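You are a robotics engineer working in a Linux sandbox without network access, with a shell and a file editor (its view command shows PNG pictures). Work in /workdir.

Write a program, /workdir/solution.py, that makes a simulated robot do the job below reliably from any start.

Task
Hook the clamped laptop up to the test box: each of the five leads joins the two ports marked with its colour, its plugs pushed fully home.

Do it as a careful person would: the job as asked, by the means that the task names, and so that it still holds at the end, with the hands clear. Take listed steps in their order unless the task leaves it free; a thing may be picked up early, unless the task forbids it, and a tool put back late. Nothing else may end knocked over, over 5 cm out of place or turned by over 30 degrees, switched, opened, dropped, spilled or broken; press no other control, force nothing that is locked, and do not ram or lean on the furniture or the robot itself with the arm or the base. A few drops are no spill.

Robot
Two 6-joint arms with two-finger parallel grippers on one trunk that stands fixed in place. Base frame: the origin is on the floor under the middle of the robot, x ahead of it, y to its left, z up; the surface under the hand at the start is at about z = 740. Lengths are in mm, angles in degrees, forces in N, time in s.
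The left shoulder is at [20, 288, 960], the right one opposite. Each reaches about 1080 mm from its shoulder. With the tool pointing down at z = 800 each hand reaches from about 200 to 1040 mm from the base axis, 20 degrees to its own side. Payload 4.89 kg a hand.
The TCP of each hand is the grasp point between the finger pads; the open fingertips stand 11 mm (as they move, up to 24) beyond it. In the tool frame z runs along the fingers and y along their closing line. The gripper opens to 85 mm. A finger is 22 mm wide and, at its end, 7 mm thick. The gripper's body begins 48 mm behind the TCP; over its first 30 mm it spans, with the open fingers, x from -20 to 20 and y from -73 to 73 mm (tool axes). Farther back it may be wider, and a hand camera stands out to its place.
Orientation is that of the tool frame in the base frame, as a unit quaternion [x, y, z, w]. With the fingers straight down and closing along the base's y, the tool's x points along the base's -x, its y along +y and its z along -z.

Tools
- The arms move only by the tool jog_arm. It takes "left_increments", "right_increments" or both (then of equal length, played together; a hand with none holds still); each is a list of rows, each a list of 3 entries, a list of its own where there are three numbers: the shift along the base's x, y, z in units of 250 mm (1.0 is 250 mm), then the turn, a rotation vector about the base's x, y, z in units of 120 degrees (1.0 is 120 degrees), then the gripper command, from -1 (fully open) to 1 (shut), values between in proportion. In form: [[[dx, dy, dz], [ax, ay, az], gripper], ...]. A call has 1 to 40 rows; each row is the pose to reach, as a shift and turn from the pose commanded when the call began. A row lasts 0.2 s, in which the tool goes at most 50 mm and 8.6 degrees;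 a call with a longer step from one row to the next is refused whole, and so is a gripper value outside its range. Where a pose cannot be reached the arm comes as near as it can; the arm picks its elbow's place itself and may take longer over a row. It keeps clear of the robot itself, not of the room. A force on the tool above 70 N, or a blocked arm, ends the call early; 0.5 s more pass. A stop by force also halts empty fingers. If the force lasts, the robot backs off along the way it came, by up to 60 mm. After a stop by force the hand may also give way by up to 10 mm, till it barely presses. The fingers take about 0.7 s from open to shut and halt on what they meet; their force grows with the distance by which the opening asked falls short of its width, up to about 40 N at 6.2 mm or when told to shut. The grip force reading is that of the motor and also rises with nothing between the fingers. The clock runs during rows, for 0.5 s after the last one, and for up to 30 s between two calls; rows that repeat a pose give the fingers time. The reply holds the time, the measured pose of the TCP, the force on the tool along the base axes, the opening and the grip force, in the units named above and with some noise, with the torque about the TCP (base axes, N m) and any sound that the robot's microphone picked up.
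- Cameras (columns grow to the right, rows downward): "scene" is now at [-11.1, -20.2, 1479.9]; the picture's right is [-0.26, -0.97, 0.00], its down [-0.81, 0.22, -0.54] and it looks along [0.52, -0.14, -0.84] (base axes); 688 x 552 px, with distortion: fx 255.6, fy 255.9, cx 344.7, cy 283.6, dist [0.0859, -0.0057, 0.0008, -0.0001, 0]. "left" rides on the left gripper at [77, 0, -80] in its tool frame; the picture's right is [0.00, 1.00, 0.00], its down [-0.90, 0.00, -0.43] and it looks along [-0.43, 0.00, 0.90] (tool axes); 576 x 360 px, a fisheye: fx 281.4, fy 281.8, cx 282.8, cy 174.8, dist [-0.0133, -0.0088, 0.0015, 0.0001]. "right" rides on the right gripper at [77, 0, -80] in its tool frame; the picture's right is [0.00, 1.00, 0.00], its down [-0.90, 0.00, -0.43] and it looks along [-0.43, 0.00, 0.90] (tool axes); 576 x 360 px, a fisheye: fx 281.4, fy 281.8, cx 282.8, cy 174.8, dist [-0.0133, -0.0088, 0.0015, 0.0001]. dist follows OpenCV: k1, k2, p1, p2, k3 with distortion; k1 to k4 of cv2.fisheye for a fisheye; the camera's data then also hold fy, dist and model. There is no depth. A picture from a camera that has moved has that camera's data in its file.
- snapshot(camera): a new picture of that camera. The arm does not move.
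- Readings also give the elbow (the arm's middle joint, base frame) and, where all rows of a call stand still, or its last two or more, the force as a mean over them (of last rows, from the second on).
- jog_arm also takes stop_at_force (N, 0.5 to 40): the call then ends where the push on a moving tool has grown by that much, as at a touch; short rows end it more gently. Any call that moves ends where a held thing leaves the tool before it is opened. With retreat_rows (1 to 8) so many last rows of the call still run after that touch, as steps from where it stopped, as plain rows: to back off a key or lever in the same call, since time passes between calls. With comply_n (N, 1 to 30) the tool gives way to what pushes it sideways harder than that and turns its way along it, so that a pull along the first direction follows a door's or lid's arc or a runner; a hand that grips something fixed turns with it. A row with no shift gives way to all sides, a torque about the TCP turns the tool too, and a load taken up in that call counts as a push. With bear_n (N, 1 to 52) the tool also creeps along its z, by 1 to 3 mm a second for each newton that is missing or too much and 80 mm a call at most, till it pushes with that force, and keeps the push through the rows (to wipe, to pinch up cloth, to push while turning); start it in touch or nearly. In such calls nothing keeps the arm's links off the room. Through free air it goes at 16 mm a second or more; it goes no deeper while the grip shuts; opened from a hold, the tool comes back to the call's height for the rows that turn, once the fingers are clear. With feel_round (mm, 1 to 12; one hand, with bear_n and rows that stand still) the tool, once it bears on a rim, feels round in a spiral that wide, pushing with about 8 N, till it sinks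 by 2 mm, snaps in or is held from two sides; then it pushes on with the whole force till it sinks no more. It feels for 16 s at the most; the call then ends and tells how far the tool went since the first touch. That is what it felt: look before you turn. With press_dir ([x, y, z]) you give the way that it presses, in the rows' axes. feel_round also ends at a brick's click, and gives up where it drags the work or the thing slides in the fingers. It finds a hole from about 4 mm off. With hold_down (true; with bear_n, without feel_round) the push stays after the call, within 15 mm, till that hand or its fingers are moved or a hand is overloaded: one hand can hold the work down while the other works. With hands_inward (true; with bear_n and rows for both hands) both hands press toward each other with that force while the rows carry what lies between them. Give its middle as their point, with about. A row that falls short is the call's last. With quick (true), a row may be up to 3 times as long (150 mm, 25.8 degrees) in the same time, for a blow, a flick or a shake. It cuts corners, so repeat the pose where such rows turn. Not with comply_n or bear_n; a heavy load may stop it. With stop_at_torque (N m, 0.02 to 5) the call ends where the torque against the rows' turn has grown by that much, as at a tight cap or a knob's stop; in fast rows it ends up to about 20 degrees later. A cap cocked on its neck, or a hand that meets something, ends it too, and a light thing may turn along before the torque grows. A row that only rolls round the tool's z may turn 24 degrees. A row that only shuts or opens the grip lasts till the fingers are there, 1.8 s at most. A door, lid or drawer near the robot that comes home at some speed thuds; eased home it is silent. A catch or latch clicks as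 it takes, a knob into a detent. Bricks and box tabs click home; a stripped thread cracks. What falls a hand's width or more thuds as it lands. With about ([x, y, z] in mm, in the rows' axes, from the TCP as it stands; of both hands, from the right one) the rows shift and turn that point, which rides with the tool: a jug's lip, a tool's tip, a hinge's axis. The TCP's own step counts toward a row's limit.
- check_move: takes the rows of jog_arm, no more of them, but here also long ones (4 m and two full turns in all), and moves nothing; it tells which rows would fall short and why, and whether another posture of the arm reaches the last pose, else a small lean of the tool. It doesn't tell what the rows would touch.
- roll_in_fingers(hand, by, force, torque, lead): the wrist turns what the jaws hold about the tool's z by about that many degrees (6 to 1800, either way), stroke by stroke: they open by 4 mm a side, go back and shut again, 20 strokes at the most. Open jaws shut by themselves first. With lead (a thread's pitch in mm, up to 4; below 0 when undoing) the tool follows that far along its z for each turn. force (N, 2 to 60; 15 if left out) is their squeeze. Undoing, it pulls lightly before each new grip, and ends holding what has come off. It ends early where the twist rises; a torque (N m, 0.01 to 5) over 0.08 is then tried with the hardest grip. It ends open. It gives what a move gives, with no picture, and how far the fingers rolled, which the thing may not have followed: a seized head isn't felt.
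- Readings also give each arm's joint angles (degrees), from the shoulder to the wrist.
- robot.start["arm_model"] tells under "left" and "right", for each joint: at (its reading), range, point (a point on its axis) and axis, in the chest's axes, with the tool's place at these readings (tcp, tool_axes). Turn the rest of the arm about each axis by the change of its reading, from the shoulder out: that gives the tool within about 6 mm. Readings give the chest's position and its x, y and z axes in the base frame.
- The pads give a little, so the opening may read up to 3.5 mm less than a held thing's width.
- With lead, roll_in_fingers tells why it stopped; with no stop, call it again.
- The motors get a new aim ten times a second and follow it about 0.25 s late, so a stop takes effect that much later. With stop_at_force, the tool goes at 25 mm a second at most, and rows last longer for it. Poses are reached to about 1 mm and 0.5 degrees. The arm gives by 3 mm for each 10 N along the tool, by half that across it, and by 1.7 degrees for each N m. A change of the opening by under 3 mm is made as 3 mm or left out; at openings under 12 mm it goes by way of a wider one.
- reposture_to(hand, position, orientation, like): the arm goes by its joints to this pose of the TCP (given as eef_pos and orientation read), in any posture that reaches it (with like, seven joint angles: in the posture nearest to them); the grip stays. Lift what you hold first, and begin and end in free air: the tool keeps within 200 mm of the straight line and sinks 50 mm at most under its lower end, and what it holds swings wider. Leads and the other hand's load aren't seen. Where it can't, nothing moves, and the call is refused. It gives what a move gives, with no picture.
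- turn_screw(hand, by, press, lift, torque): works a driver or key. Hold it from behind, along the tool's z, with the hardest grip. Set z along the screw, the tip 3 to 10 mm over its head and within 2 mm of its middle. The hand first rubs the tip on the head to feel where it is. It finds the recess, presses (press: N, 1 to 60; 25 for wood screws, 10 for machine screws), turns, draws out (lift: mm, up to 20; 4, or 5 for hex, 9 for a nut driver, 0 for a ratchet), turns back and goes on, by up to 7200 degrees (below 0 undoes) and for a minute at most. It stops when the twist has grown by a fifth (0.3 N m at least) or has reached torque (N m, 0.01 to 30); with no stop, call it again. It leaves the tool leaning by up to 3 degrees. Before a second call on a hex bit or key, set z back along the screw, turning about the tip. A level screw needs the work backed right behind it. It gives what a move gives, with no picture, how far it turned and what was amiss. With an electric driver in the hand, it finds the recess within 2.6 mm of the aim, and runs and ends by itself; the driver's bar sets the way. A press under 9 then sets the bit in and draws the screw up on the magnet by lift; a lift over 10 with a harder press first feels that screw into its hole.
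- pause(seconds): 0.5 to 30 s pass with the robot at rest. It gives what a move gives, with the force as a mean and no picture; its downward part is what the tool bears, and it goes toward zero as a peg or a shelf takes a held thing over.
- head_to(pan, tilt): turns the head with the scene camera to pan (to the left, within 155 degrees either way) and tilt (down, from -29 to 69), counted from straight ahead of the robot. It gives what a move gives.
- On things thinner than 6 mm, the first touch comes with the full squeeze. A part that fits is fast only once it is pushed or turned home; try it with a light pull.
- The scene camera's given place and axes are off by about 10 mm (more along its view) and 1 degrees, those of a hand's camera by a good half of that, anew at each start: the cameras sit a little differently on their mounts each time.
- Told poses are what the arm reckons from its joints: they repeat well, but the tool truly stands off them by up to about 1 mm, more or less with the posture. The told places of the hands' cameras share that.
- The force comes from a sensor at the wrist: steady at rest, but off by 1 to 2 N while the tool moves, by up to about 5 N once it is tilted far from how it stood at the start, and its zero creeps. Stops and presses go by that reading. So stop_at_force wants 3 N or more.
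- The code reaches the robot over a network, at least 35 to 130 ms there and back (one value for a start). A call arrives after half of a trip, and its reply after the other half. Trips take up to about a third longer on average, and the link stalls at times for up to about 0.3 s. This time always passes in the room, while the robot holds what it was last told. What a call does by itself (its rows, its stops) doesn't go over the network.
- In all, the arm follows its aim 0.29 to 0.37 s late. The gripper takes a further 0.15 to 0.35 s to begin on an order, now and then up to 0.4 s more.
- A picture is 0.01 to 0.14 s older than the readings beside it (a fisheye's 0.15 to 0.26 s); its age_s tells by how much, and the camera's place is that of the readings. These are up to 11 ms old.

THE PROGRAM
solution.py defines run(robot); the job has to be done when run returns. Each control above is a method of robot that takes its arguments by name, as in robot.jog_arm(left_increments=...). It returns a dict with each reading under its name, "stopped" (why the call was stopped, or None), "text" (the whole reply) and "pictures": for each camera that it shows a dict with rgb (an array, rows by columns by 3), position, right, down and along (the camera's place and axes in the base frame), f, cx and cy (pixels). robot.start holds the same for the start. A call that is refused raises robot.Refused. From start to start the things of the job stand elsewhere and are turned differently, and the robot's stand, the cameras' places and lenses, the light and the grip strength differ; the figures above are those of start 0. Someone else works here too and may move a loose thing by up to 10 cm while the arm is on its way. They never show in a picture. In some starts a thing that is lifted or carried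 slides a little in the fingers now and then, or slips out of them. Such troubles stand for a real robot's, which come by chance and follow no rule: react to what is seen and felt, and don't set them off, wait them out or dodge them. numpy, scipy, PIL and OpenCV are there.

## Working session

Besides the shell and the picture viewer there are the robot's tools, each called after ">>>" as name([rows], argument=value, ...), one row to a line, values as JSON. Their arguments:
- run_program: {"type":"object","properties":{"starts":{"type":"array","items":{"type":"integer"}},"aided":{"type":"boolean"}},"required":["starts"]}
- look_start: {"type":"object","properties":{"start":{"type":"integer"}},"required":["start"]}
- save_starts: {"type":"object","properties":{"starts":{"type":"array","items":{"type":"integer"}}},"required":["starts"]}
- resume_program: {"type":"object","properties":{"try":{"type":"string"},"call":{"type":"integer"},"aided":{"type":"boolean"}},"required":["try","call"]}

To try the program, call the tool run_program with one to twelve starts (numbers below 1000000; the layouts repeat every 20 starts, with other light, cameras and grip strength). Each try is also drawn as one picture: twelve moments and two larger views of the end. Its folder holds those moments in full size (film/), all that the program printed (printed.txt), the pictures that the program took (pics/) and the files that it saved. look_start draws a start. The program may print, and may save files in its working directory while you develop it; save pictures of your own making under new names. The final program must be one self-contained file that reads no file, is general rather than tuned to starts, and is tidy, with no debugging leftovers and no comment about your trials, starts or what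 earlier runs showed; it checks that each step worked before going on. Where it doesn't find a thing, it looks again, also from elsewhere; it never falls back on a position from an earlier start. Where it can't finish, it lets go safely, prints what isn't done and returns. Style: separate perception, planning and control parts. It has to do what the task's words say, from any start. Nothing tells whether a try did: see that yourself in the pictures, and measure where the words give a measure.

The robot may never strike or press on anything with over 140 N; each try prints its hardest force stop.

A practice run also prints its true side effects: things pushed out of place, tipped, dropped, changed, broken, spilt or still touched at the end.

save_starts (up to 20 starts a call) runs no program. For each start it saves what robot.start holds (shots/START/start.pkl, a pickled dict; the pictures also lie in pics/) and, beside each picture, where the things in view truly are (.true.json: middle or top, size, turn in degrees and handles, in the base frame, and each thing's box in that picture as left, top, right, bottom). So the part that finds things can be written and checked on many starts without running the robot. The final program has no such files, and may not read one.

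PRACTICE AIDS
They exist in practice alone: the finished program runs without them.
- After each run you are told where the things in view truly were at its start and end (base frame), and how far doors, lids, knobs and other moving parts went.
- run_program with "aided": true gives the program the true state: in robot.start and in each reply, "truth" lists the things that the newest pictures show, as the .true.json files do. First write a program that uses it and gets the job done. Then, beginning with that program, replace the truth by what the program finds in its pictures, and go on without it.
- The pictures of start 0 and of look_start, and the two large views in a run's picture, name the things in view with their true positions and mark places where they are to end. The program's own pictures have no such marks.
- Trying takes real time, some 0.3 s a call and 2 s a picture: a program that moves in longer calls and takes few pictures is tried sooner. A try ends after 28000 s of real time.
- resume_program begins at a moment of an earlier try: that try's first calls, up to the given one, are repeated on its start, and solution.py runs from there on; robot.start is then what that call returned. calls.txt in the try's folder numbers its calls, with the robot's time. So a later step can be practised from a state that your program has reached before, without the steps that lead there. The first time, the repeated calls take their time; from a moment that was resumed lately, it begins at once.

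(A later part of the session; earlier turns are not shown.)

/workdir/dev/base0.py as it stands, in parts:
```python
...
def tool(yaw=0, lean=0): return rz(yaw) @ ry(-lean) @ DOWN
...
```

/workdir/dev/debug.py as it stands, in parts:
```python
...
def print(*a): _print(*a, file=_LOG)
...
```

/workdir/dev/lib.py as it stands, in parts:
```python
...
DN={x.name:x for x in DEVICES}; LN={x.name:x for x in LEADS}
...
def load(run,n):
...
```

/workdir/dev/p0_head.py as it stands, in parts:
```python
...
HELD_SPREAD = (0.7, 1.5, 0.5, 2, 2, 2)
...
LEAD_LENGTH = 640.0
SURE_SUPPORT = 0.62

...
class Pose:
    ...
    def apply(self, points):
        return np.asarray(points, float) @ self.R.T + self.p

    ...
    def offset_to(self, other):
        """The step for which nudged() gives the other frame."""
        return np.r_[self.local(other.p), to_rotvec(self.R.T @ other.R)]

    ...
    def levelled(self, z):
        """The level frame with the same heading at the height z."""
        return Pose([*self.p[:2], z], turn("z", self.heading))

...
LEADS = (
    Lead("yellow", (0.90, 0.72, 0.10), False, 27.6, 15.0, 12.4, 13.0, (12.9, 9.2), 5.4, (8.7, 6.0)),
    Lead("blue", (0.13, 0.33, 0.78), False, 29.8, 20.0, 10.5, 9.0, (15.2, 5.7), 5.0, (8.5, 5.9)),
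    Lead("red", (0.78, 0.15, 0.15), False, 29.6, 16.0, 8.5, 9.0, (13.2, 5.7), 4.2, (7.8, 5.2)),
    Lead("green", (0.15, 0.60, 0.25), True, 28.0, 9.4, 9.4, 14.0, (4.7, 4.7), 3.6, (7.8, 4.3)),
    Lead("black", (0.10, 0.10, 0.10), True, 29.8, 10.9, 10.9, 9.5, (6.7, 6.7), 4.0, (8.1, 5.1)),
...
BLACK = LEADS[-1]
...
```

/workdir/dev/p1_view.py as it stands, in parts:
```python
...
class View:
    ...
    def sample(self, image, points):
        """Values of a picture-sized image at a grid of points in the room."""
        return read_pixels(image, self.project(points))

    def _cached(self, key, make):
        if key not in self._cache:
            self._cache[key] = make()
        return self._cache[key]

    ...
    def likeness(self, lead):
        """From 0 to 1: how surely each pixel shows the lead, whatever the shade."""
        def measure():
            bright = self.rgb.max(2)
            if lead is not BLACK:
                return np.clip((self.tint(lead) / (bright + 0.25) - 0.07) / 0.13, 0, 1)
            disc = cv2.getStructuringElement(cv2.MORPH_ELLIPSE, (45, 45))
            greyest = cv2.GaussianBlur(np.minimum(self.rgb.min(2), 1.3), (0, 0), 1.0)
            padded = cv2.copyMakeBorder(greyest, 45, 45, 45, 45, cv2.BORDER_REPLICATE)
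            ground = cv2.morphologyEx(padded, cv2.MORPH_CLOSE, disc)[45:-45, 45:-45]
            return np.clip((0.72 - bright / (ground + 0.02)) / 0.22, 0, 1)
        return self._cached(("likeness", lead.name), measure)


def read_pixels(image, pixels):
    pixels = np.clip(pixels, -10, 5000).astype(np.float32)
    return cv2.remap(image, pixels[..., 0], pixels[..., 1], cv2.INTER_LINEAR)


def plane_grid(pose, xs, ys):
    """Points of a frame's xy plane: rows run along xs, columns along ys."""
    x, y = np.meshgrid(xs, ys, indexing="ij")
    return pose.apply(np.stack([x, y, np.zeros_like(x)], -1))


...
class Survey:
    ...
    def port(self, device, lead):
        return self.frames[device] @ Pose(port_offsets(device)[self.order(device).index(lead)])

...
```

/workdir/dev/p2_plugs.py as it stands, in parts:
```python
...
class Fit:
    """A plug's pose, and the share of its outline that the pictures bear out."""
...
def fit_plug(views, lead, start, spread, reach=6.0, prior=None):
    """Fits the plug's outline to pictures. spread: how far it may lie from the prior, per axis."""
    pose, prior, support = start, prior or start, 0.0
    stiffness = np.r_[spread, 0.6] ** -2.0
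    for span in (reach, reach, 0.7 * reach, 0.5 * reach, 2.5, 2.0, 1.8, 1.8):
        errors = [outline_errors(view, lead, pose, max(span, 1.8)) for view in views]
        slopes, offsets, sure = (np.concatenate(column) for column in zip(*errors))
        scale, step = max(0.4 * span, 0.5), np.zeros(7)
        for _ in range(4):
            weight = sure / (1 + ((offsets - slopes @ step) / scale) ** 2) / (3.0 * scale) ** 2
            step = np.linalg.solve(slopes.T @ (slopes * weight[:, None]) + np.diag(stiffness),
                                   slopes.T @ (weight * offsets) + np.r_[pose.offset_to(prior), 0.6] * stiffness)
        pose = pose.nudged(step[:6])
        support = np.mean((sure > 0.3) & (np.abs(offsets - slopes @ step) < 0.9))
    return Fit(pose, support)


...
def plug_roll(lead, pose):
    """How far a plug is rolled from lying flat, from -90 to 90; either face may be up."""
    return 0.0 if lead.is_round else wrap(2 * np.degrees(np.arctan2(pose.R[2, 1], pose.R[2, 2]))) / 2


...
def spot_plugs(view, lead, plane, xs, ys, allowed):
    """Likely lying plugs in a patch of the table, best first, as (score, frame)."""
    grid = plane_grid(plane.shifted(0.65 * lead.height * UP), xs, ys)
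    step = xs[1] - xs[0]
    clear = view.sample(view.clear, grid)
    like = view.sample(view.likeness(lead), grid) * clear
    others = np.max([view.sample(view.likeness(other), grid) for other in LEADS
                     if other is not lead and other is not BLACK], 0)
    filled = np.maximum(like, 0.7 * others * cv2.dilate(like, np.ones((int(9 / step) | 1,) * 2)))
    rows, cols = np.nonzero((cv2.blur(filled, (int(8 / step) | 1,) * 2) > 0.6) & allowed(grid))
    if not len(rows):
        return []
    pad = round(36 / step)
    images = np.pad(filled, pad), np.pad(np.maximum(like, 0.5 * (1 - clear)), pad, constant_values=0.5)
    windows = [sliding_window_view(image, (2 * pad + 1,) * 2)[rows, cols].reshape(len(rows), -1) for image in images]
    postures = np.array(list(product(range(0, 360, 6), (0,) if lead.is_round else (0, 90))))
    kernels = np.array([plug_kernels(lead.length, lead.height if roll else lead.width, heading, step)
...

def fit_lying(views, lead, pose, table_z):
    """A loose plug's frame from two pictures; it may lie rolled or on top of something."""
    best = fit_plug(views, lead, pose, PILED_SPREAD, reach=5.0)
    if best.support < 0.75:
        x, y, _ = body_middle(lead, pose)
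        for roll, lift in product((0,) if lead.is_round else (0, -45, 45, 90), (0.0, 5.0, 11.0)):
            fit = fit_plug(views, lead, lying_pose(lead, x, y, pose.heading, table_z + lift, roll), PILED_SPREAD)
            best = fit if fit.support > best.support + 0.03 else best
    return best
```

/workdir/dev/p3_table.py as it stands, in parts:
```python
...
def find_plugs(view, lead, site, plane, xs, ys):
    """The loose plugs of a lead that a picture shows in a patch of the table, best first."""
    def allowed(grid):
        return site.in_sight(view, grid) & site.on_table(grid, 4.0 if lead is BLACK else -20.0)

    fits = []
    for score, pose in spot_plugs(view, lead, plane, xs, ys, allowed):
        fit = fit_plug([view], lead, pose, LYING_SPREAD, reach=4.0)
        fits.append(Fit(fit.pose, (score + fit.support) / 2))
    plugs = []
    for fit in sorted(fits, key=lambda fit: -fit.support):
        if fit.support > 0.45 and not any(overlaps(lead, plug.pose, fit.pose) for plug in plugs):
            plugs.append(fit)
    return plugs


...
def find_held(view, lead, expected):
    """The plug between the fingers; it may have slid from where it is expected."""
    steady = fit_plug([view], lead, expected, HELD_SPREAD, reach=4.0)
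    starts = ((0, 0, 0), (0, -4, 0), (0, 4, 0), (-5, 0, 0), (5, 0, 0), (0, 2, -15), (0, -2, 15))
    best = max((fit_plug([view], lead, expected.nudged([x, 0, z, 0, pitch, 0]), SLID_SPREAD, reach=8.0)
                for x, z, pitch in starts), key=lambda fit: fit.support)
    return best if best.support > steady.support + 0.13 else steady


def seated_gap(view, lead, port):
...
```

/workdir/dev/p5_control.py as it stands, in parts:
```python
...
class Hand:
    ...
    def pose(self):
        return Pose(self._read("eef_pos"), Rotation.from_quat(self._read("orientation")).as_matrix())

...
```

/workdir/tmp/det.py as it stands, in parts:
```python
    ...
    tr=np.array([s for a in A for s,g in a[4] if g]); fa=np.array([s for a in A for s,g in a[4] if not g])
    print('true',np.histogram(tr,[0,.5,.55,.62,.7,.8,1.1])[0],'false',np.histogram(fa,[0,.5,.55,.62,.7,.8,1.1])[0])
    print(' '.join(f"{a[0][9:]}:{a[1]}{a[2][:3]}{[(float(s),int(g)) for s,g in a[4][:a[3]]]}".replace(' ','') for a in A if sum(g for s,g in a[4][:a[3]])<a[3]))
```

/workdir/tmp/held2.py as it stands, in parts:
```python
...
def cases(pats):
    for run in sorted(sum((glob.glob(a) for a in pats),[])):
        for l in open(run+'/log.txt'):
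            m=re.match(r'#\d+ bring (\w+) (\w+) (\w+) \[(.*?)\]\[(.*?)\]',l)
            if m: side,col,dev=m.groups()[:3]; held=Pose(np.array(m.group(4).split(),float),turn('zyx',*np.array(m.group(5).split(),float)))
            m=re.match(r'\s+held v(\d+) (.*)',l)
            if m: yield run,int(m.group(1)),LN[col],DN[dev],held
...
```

```bash
cd /workdir && python - <<'E'
import re
p='dev/p1_view.py'; s=open(p).read()
s=s.replace('''        return self._cached(("likeness", lead.name), measure)

''','''        return self._cached(("likeness", lead.name), measure)

    def other_colours(self, lead):
        """From 0 to 1: how surely each pixel shows one of the other coloured leads."""
        return self._cached(("others", lead.name), lambda: np.max(
            [self.likeness(other) for other in LEADS if other not in (lead, BLACK)], 0))

''')
open(p,'w').write(s)
p='dev/p2_plugs.py'; s=open(p).read()
s=s.replace('''    others = np.max([view.sample(view.likeness(other), grid) for other in LEADS
                     if other is not lead and other is not BLACK], 0)
''','''    others = view.sample(view.other_colours(lead), grid)
''')
s=s.replace('''def fit_lying(views''','''def plug_evidence(view, lead, pose):
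    """What else speaks for a lying plug: leads that cover its body, and the shine of its metal tip."""
    half = (lead.height if abs(plug_roll(lead, pose)) > 45 else lead.width) / 2 - 1.5
    body = plane_grid(pose.levelled(pose.p[2] + 0.2 * lead.height),
                      np.linspace(2 - lead.length, -2, 12), np.linspace(-half, half, 5))
    tip = plane_grid(pose.levelled(pose.p[2]), np.linspace(3, lead.tip_length - 1, 6), np.linspace(-1.2, 1.2, 3))
    shine = np.clip(view.sample(view.grey, tip).max(), 0.5, 1.4) - 1.2
    return 0.3 * view.sample(view.other_colours(lead), body).mean() + 0.15 * shine


def fit_lying(views''')
open(p,'w').write(s)
p='dev/p3_table.py'; s=open(p).read()
s=s.replace("fits.append(Fit(fit.pose, (score + fit.support) / 2))","fits.append(Fit(fit.pose, (score + fit.support) / 2 + plug_evidence(view, lead, fit.pose)))")
open(p,'w').write(s)
p='dev/p0_head.py'; s=open(p).read()
s=s.replace("SURE_SUPPORT = 0.62","SURE_SUPPORT = 0.68")
open(p,'w').write(s)
E
sed -i 's/\[0,.5,.55,.62,.7,.8,1.1\]/[0,.5,.55,.62,.68,.75,.85,1.5]/g' tmp/det.py
time python tmp/det.py 'runs/012_*'; cat tmp/held2.py tmp/sv.py
```

```text
plugs 899 found 861 cpu/view 1.39
true [  0   1   4   8  22  87 739] false [131 119  91  36  33   6   6]
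1:45red[(0.95,1),(0.57,0)] 10:31yel[(0.66,1)] 10:36yel[(0.52,1)] 10:57gre[(0.79,0)] 10:59gre[(0.9,0)] 10:61gre[(0.93,0)] 10:64gre[(0.91,0)] 10:66gre[(0.93,0)] 11:33bla[(0.85,1),(0.74,0)] 11:64bla[(0.93,1),(0.71,0)] 11:69bla[(0.7,0)] 11:70bla[] 11:76bla[(0.65,0)] 11:77bla[(0.77,0)] 11:79bla[(0.69,0)] 11:81bla[(0.71,0)] 11:82bla[(0.73,0)] 11:84bla[(0.71,0)] 4:21blu[] 4:22blu[(0.52,0)] 6:65bla[(0.67,0)] 6:66bla[(0.65,0)] 6:67bla[(0.74,0)] 6:68bla[(0.72,0)] 6:70bla[(0.66,0)] 6:71bla[(0.64,0)] 6:72bla[(0.67,0)] 6:73bla[(0.66,0)] 6:76bla[(0.64,0)] 6:77bla[(0.62,0)] 7:45gre[(0.94,1),(0.8,0)] 7:76red[(0.55,0)] 7:80red[(0.64,0)] 7:84red[(0.62,0)] 7:88red[(0.57,0)] 7:92red[(0.59,0)] 9:21gre[(1.0,0),(0.94,0)]
import sys,re; sys.path.insert(0,'/workdir/dev')
from lib import *
def cases(pats):
    for run in sorted(sum((glob.glob(a) for a in pats),[])):
        for l in open(run+'/log.txt'):
            m=re.match(r'#\d+ bring (\w+) (\w+) (\w+) \[(.*?)\]\[(.*?)\]',l)
            if m: side,col,dev=m.groups()[:3]; held=Pose(np.array(m.group(4).split(),float),turn('zyx',*np.array(m.group(5).split(),float)))
            m=re.match(r'\s+held v(\d+) (.*)',l)
            if m: yield run,int(m.group(1)),LN[col],DN[dev],held
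if __name__=='__main__':
    want={tuple(map(int,a.split(':'))) for a in sys.argv[1:]}; ims=[]
    for run,n,lead,dev,held in cases(['runs/012_*']):
        if (int(run.split('start')[1]),n) in want:
            v=load(run,n); f=fit_plug([v],lead,v.tool@held,HELD_SPREAD,reach=4.0)
            ims.append(label(draw(v,lead,f.pose,4,55),f'{run[9:]}:{n} {f.support:.2f}'))
    montage(ims,4)
# sv.py run cols scale [crop] idx...   idx may be run:idx
import sys; sys.path.insert(0,'/workdir/dev')
from lib import *
run,cols,sc=sys.argv[1],int(sys.argv[2]),float(sys.argv[3]); a=sys.argv[4:]
crop=a and a[0]=='crop'
if crop: a=a[1:]
ims=[]
for x in a:
    r,i=(x.split(':') if ':' in x else (run,x)); i=int(i)
    v=load(r,i if i>=0 else nviews(r)+i); im=bgr(v)[::-1,::-1]
    if crop: im=im[40:220,190:400]
    ims.append(label(cv2.resize(im,None,fx=sc,fy=sc,interpolation=cv2.INTER_CUBIC),f'{r}:{v.n} {v.tag} {v.side}'))
montage(ims,cols)
real	2m10.566s
user	4m10.283s
sys	0m7.757s
```

```bash
cd /workdir && python tmp/sv.py runs/012_start3 3 2.2 crop 42 50 runs/012_start4:68 runs/012_start7:43 runs/012_start8:39 runs/012_start1:43; cat tmp/held.py
```

```text
import sys,re; sys.path.insert(0,'/workdir/dev')
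from lib import *
TOT={'yellow':None}
for run in sorted(sum((glob.glob(a) for a in sys.argv[1:]),[])):
    L=open(run+'/log.txt').read().split('\n')
    for i,l in enumerate(L):
        m=re.match(r'#\d+ bring (\w+) (\w+) (\w+)',l)
        if m: side,col,dev=m.groups()
        m=re.match(r'\s+held v(\d+) (.*)',l)
        if m:
            d=pickle.load(open(f'{run}/v{int(m.group(1)):03d}.pkl','rb'))
            if not d['truth']: continue
            t=[x for x in d['truth'] if col in x['name'] and 'plug' in x['name']]
            t=min(t,key=lambda x:np.linalg.norm(np.array(x['centre'])-d['tool'][0]))
            v=load(run,int(m.group(1))); port=v.survey.port(DN[dev],LN[col])
            c=port.local(t['centre'])+[14+LN[col].tip_length-{'yellow':-12,'blue':-15,'red':-15,'green':-11,'black':-14}[col],0,0]
            if 'SLID' in l or abs(c[0])>2.2 or abs(c[2])>1.5 or abs(t['tilt']-90)>2 or float(l.split()[-1])<0.6: print(run[5:],m.group(1),col,dev,c.round(1),t['tilt']-90,m.group(2))
```

View /workdir/tmp/a.png

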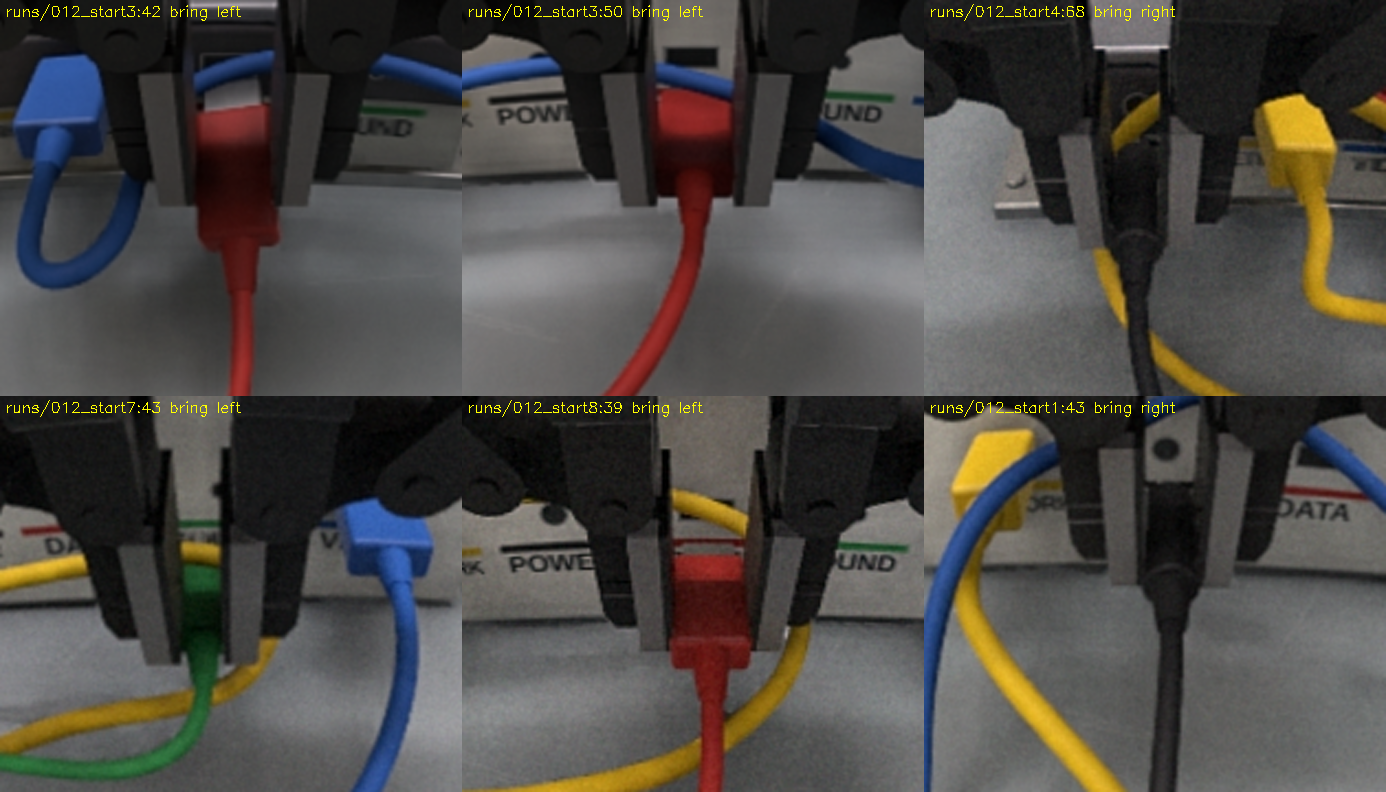

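```bash
cd /workdir && python - <<'E'
p='dev/p3_table.py'; s=open(p).read()
s=s.replace('''    return best if best.support > steady.support + 0.13 else steady

''','''    return best if best.support > steady.support + (0.3 if lead is BLACK else 0.13) else steady


def is_fouled(view, lead, pose, port):
    """Whether another lead's cable runs between a held plug and the port ahead of it."""
    first, last = pose.apply([2.0, 0, lead.height / 2]), port.apply([0, 0, lead.height / 2 + 2.0])
    strip = np.linspace(first, last, 24)[:, None] + np.linspace(-3.0, 3.0, 5)[:, None] * port.R[:, 1]
    return view.sample(view.other_colours(lead), strip).max(0).mean() > 0.6

''')
open(p,'w').write(s)
p='dev/p2_plugs.py'; s=open(p).read()
s=s.replace('''        support = np.mean((sure > 0.3) & (np.abs(offsets - slopes @ step) < 0.9))
''','''        agrees, is_open = (sure > 0.3) & (np.abs(offsets - slopes @ step) < 0.9), slopes[:, 6] == 0
        support = max(agrees.mean(), agrees[is_open].mean() if is_open.mean() > 0.4 else 0.0)
''')
open(p,'w').write(s)
E
cat > tmp/foul.py <<'E'
import sys,re; sys.path.insert(0,'/workdir/tmp')
from held2 import *
from multiprocessing import Pool
def one(c):
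    run,n,ln,dn,held=c; lead,dev=LN[ln],DN[dn]
    v=load(run,n); exp=v.tool@held; a=fit_plug([v],lead,exp,HELD_SPREAD,reach=4.0); f=find_held(v,lead,exp); port=v.survey.port(dev,lead)
    first, last = f.pose.apply([2.0, 0, lead.height / 2]), port.apply([0, 0, lead.height / 2 + 2.0])
    strip = np.linspace(first, last, 24)[:, None] + np.linspace(-3.0, 3.0, 5)[:, None] * port.R[:, 1]
    return run[9:],n,ln,v.sample(v.other_colours(lead), strip).max(0).mean(),a.support,f.support,exp.offset_to(f.pose)
R=Pool(2).map(one,[(r,n,l.name,d.name,h) for r,n,l,d,h in cases(sys.argv[1:])])
print(len(R))
for r in R:
    if r[3]>.15 or r[4]<.62 or r[4]!=r[5]: print(*r[:3],*np.round(r[3:6],2),r[6].round(1))
E
time python tmp/foul.py 'runs/012_*'
```

```text
120
start0 48 green 0.0 0.67 0.81 [ 4.  -0.2  1.  -0.  -4.8 -0.2]
start0 65 red 0.46 0.81 1.0 [ 0.9  0.5  0.8  0.1 -3.9 -0.1]
start1 24 yellow 0.0 0.6 0.6 [ 0.1 -0.3  0.1 -0.3  0.4 -0.8]
start1 48 black 0.18 0.5 0.5 [ 0.2  0.1  0.1 -0.   0.5 -0.2]
start10 47 yellow 0.0 0.6 0.6 [ 0.4 -0.1  0.2 -0.2  0.6 -0.3]
start11 31 blue 0.59 0.89 0.89 [ 0.2 -0.1  0.1 -0.3 -0.4 -0.1]
start3 32 blue 0.0 0.8 0.98 [ 1.8 -0.4 -1.1 -0.  -1.2  0.4]
start3 42 red 1.0 0.34 0.79 [ -4.5  -0.4   1.8  -0.9 -19.4   2. ]
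start3 50 red 1.0 0.46 0.46 [-0.1 -0.  -0.1  0.2 -0.2 -0.2]
start4 31 yellow 0.0 0.61 0.61 [ 0.4  0.2  0.3  0.1 -0.1 -0.6]
start4 40 yellow 0.0 0.3 0.56 [ 2.5  0.1  0.8  0.2 -7.   0.1]
start4 68 black 1.0 0.91 0.91 [-0.2 -0.1 -0.1 -0.  -0.3 -0. ]
start5 34 blue 0.33 0.84 0.98 [ 1.6  0.2 -0.3 -0.5 -6.3  0.3]
start6 83 black 0.0 0.42 1.0 [ 0.2 -0.3  3.9 -0.  -7.9  0. ]
start7 43 green 1.0 0.46 0.66 [-5.6  0.7 -2.1 -0.  -2.7 -0.3]
start7 48 green 0.0 0.44 0.44 [-0.1 -0.1 -0.1  0.   0.   0.1]
start7 52 green 0.0 0.61 0.61 [ 0.3 -0.6  0.2  0.   0.2 -0.2]
start8 29 blue 0.76 0.92 0.92 [ 0.3  0.3  0.1  0.  -0.2  0.1]
start8 39 red 1.0 0.75 0.93 [-0.7  0.8 -0.9  0.2  2.6 -0.1]
start8 54 black 0.0 0.62 0.62 [-0.   0.5 -0.   0.   0.1 -0.3]
start9 19 yellow 0.0 0.61 0.61 [ 0.1  0.3  0.1 -0.2 -0.8  0.1]
start9 66 green 0.0 0.78 0.95 [ 0.9 -0.2  1.4 -0.  -3.5 -0.2]
real	0m21.364s
user	0m40.948s
sys	0m0.667s
```

```bash
cd /workdir && python tmp/sv.py runs/012_start0 4 1.6 crop 65 runs/012_start11:31 runs/012_start8:29 runs/012_start5:34 runs/012_start4:40 runs/012_start7:48 runs/012_start1:48 runs/012_start1:24; python tmp/held.py 'runs/012_*' | cut -c1-170
```

```text
012_start0 48 green box [-0.8 -0.9  2.3] 1 steady [ 0.2 -0.2  0.1 -0.   0.8 -0.2] 0.65 SLID [ 3.9 -0.2  1.  -0.  -4.1 -0.2] 0.81
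012_start0 65 red box [-1.8  0.1  1.3] 3 steady [ 0.4  0.5  0.4  0.1 -1.1 -0.2] 0.8 SLID [ 1.2  0.4  0.6  0.1 -4.4 -0.1] 0.97
012_start1 24 yellow laptop [-0.3  0.4 -0.2] 0 steady [ 0.1 -0.3  0.1 -0.3  0.4 -0.8] 0.59
012_start1 48 black laptop [-1.2 -0.3 -0. ] -1 steady [ 0.2  0.1  0.1 -0.   0.5 -0.2] 0.5 SLID [  2.2   0.1   3.8   0.  -11.9   0.1] 0.74
012_start11 38 blue box [-0.3  0.1  0. ] 3 steady [ 0.3 -0.1  0.3  0.4 -1.8 -0.3] 0.92
012_start11 91 black box [-2.6  1.2  1.9] -2 steady [ 0.1  0.1  0.   0.   0.2 -0. ] 1.0
012_start2 51 black laptop [-2.6 -0.1 -0. ] -2 steady [ 0.1 -0.2  0.1 -0.   0.5  0.2] 0.63
012_start2 60 black box [-2.7  0.   0.1] 0 steady [ 0.3  0.   0.2 -0.   0.4  0.2] 0.89
012_start2 65 green laptop [-2.2 -0.  -0.7] 0 steady [ 0.3 -0.   0.2 -0.   0.4 -0.3] 0.87
012_start3 42 red laptop [-3.3 -1.6 -4.6] 24 steady [-0.2 -0.6 -0.2  0.1 -0.2 -0.7] 0.35 SLID [ -4.5  -0.4   1.8  -0.9 -19.5   2. ] 0.64
012_start3 50 red box [-1.9 -0.4  0.2] 1 steady [-0.2 -0.  -0.1  0.1 -0.2 -0.2] 0.46
012_start3 59 green laptop [-2.4  0.4  0.4] 0 steady [-0.1 -0.4 -0.  -0.  -0.4 -0.1] 0.85
012_start3 74 black laptop [-2.5  0.6 -0.5] -2 steady [ 0.2 -0.2  0.1 -0.   0.5  0.2] 0.84
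012_start4 31 yellow laptop [-1.6  0.3 -0.4] 4 steady [ 0.4  0.2  0.4  0.1 -0.1 -0.6] 0.61
012_start4 40 yellow box [-0.2  1.4 -0.5] 4 steady [ 0.2  0.1  0.1 -0.2  0.7 -0.3] 0.3 SLID [-3.4  0.2  3.7 -0.2  0.4 -0.3] 0.54
012_start4 63 black box [-2.3  0.5  0. ] -1 steady [-0.   0.4 -0.  -0.   0.1 -0. ] 1.0
012_start4 79 green box [-1.1  0.4 -1.5] 0 steady [ 0.3  0.4  0.2  0.  -0.   0.1] 0.91
012_start5 34 blue laptop [ 0.7 -0.3 -0.8] 4 steady [ 0.2  0.1  0.2 -0.6 -1.9  0.6] 0.83
012_start6 41 green laptop [-2.5 -0.1 -1.1] -1 steady [ 0.1  0.1  0.1 -0.  -0.1 -0.2] 0.82
012_start6 83 black box [-2.2 -0.   2.8] 7 steady [-0.  -0.1 -0.   0.  -0.3  0.3] 0.42 SLID [ 0.2 -0.3  3.9 -0.  -7.9  0. ] 1.0
012_start7 43 green box [-2.   4.  -1.8] -3 steady [-0.   0.7 -0.   0.  -0.2  1. ] 0.48 SLID [-1.2  0.9 -5.2  0.  -4.9  0. ] 0.67
012_start7 48 green box [-2.4 -0.1 -0.8] 0 steady [-0.1 -0.1 -0.1  0.   0.1  0.1] 0.45
012_start8 24 yellow box [-2.3  0.4  0.5] 0 steady [ 0.4  0.3  0.2  0.3  0.1 -0. ] 0.95
012_start8 39 red box [-1.8 -0.6 -0.5] -2 steady [-0.4  0.8 -0.4  0.   0.6 -0. ] 0.74 SLID [ 0.4  0.7 -1.7  0.2  1.9 -0.1] 0.91
012_start8 49 black box [-2.5 -0.4 -0.1] -1 steady [ 0.1  0.2  0.1 -0.   0.3 -0.2] 0.88
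012_start8 54 black laptop [-1.8 -0.4  0.2] -1 steady [-0.   0.5 -0.   0.   0.1 -0.3] 0.62 SLID [ 1.5  0.5  1.3  0.1 -7.2 -0.3] 0.85
012_start9 19 yellow box [-1.9  0.3  0.6] 4 steady [ 0.1  0.4  0.1 -0.2 -0.8  0.1] 0.61
012_start9 29 blue box [-0.3  0.1  1.6] 0 steady [ 0.4 -0.1  0.3 -0.2 -0.1  0.1] 0.83
012_start9 49 black box [-2.6  0.1  0.6] -2 steady [-0.1 -0.2 -0.1  0.   0.2  0.2] 0.97
012_start9 66 green laptop [-2.   0.2  1.3] 0 steady [ 0.3 -0.2  0.2 -0.   0.3 -0.2] 0.78 SLID [ 0.9 -0.2  1.3 -0.  -3.1 -0.2] 0.95
```

View /workdir/tmp/a.png

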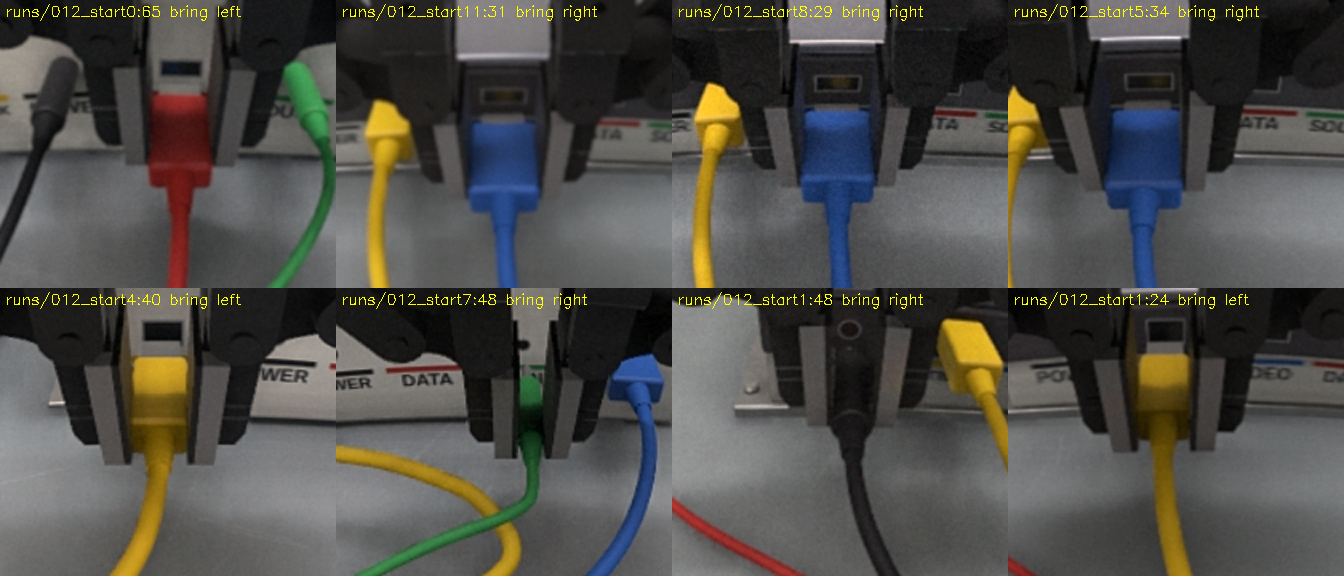

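```bash
cd /workdir && sed -i 's/strip).max(0).mean() > 0.6/strip).max(0).mean() > 0.9/' dev/p3_table.py && python tmp/held2.py 4:40 7:48 1:24 1:48
```

```text
(no output)
```

View /workdir/tmp/a.png

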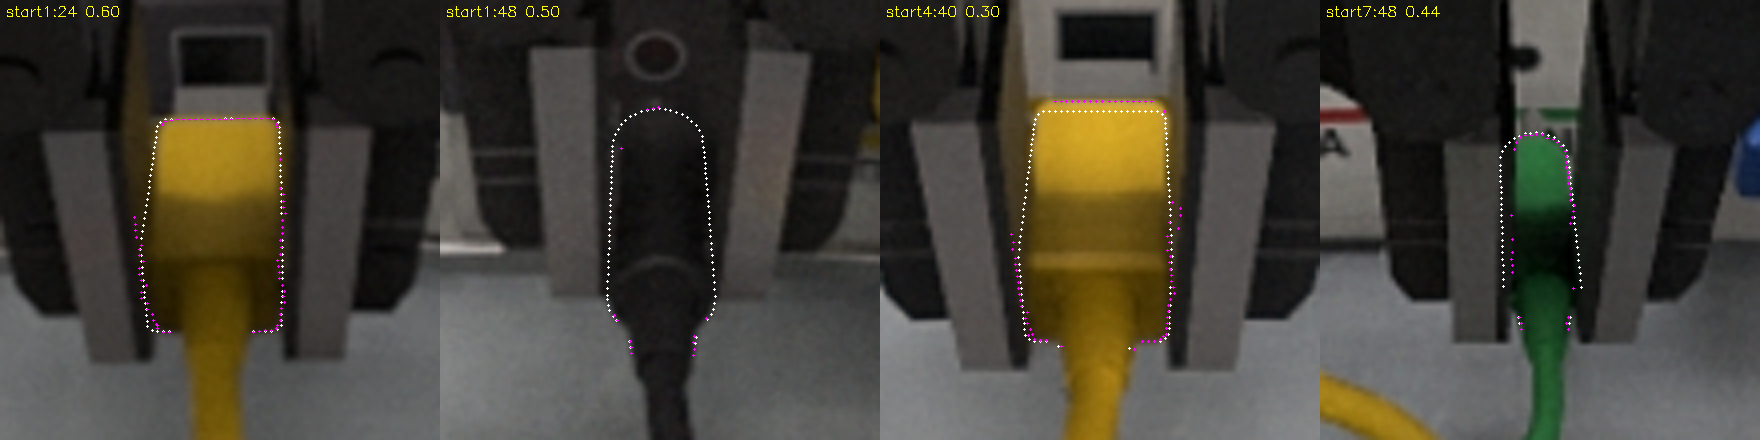

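```bash
cd /workdir && python - <<'E'
p='dev/p2_plugs.py'; s=open(p).read()
s=s.replace('''        agrees, is_open = (sure > 0.3) & (np.abs(offsets - slopes @ step) < 0.9), slopes[:, 6] == 0
        support = max(agrees.mean(), agrees[is_open].mean() if is_open.mean() > 0.4 else 0.0)
''','''        support = np.mean((sure > 0.3) & (np.abs(offsets - slopes @ step) < 0.9))
''')
open(p,'w').write(s)
E
grep -nE "fell short|Trying again|Traceback" runs/012_start1/log.txt | head; n=$(grep -n "fell short" runs/012_start1/log.txt | head -1 | cut -d: -f1); sed -n "$((n-26)),$((n+6))p" runs/012_start1/log.txt | cut -c1-190; ls runs/012_start1 | grep -v pkl
```

```text
229:Trying again: the right hand fell short
232:Trying again: the right hand fell short
235:Trying again: the right hand fell short
238:Trying again: the right hand fell short
241:Trying again: the right hand fell short
244:Trying again: the right hand fell short
247:Trying again: the right hand fell short
250:Trying again: the right hand fell short
253:Trying again: the right hand fell short
256:Trying again: the right hand fell short
   examine  -> [v46, Move(black [464.6 106.5 745.4][68.6 -0.5  0.2] laptop 50.66 True)]
   pick_grasp  -> Grasp([457.3  87.7 765.5][-111.4   13.  -180. ] 24.90 15.50 1.71 None)
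   fit_lying black -> Fit([464.6 106.5 745.7][68.6 -1.3 11.2] 1.00)
      #227 to [457.1  87.5 763. ] at [457.   87.5 765.8] F [0.3 0.9 0.3] M [-0.13, 0.03, 0.0] op 25.0 0.1 STOP
      #228 to [457.   87.5 765.8] at [457.   87.4 766.1] F [0.  1.5 0.5] M [-0.22, -0.03, -0.02] op 10.9 43.9 
   pinch  -> True
   take  -> [[-15.2   0.   24.7][180.  -12.5 180. ], 0.00]
#228 bring right black laptop [-15.2   0.   24.7][180.  -12.5 180. ]
      #229 to [457.   87.5 835.8] at [456.8  87.3 835.3] F [ 0.3  0.9 -1.2] M [-0.09, -0.03, -0.02] op 10.9 43.3 
      #230 to [611.1 301.3 802.8] at [611.  301.1 803. ] F [ 0.4  1.2 -0.7] M [-0.12, -0.05, -0.03] op 10.9 43.7 
   held v48 steady [ 0.2  0.1  0.1 -0.   0.5 -0.2] 0.5 SLID [  2.2   0.1   3.8   0.  -11.9   0.1] 0.74
   bring  -> [-18.1   0.1  21.5][ 179.9   -0.5 -180. ]
#231 plug_in right black laptop [-18.1   0.1  21.5][ 179.9   -0.5 -180. ]
      #233 to [629.5 301.3 803.4] at [629.  301.3 802.8] F [-0.5  0.7 -0.2] M [-0.08, -0.09, 0.0] op 10.9 44.2 
      #234 to [632.5 301.3 803.4] at [630.7 301.7 802.7] F [-4.8  0.3  0.1] M [-0.21, 0.07, -0.02] op 10.9 43.9 
      #235 to [635.5 301.3 803.4] at [631.  301.7 803.1] F [-12.3  -1.6   1.7] M [-0.25, 0.22, -0.06] op 10.9 43.7 
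      #236 to [638.5 301.3 803.4] at [631.6 301.6 803.2] F [-16.2  -0.1   2.5] M [-0.22, 0.29, -0.03] op 10.9 44.0 
      #237 to [641.5 301.3 803.4] at [632.1 301.6 803.5] F [-20.9  -0.8   3. ] M [-0.09, 0.37, -0.03] op 10.9 43.5 
      #238 to [644.5 301.3 803.4] at [632.8 301.7 804.2] F [-21.7   0.3   4.2] M [-0.05, 0.37, 0.0] op 10.9 43.7 
      #239 to [647.5 301.3 803.4] at [633.5 301.3 804.4] F [-24.8   2.4   5.3] M [0.0, 0.51, 0.06] op 10.9 43.6 
      #240 to [650.5 301.3 803.4] at [635.1 301.1 805.1] F [-27.3   2.5   6.8] M [-0.01, 0.57, 0.05] op 10.9 43.9 
      #241 to [653.5 301.3 803.4] at [635.1 301.1 805.1] F [-27.1   2.3   6.7] M [0.04, 0.58, 0.06] op 10.9 44.0 
      #242 to [656.5 301.3 803.4] at [636.6 301.1 805.8] F [-29.2   3.8   8.7] M [0.06, 0.73, 0.08] op 10.9 43.9 
      #243 to [659.5 301.3 803.4] at [642.3 298.4 805.1] F [-21.9   4.1   6.7] M [-0.02, 0.55, 0.05] op 10.9 43.9 
      #244 to [642.6 301.3 803.4] at [635.3 297.9 803. ] F [ 0.1  0.8 -0.3] M [-0.1, 0.0, -0.01] op 10.9 44.4 
   push  -> stuck
Trying again: the right hand fell short
#246 let_go right
#247 choose 
Trying again: the right hand fell short
#249 let_go right
#250 choose 
Trying again: the right hand fell short
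calls.txt
film
film.png
log.txt
pics
printed.txt
solution.py
```

```bash
cd /workdir && sed -n 243,247p runs/012_start1/calls.txt | cut -c1-400; grep -rhoE "every row[^']{0,200}" runs/00*/printed.txt runs/00*/log.txt 2>/dev/null | sort | uniq -c | sort -rn | head -5; grep -rhE "^ +#[0-9]+ \[" runs/01*/log.txt | sed -E 's/^ +#[0-9]+ //; s/[0-9.]+/N/g' | sort | uniq -c | sort -rn | head -12 | cut -c1-250
```

```text
243 401.1 s jog_arm
244 402.8 s jog_arm
245 404.4 s jog_arm
246 406.6 s jog_arm
247 407.9 s jog_arm
      2 every row is in reach
    115 ['heard: snap']
      1 ['stopped in row N (left hand): the held thing left the tool; the commanded pose is now the measured one']
```

```bash
cd /workdir && cat > tmp/lag.py <<'E'
import re,glob,sys,numpy as np
out=[]
for f in sorted(sum((glob.glob(a+'/log.txt') for a in sys.argv[1:]),[])):
    rows=[]
    for l in open(f):
        m=re.match(r'\s+#(\d+) to \[(.*?)\] at \[(.*?)\] F \[(.*?)\]',l)
        if m: rows.append([int(m.group(1))]+[np.array(m.group(k).split(),float) for k in (2,3,4)])
        elif l.startswith('   push'):
            lag=[r[1][0]-r[2][0] for r in rows]; F=[-r[3][0] for r in rows]
            out.append((max(lag),max(F),lag[-1],F[-1],f[5:-8],rows[-1][0],l.split()[-1])); rows=[]
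        elif l.startswith('#'): rows=[]
out.sort(reverse=True)
for o in out[:14]: print(*[round(x,1) if isinstance(x,float) else x for x in o])
print(np.percentile([o[2] for o in out],[0,5,50,95,100]),np.percentile([o[3] for o in out],[0,5,50,95,100]))
E
python tmp/lag.py 'runs/012_*' 'runs/011_*' 'runs/010_*'
```

```text
21.5 62.2 1.1 2.3 012_start4 476 stuck
20.8 56.8 1.5 4.3 012_start4 357 stuck
20.6 59.4 1.6 6.6 012_start3 222 stuck
20.5 58.9 1.2 3.7 012_start4 442 stuck
19.9 29.2 7.3 -0.1 012_start1 244 stuck
19.3 53.5 1.0 2.4 012_start7 605 stuck
18.6 54.9 1.4 4.5 012_start3 427 stuck
13.5 35.1 0.6 0.5 012_start7 226 stuck
10.8 31.4 0.7 3.6 012_start8 296 home
10.7 28.3 0.4 2.9 012_start0 246 home
9.9 28.1 0.6 4.3 012_start8 265 home
9.8 27.4 0.7 2.2 012_start6 200 home
9.4 28.0 0.8 3.9 012_start4 455 home
9.3 27.6 0.8 3.9 012_start11 189 home
[0.4  0.4  0.5  0.88 7.3 ] [-0.1   1.2   3.7   5.34  6.7 ]
```

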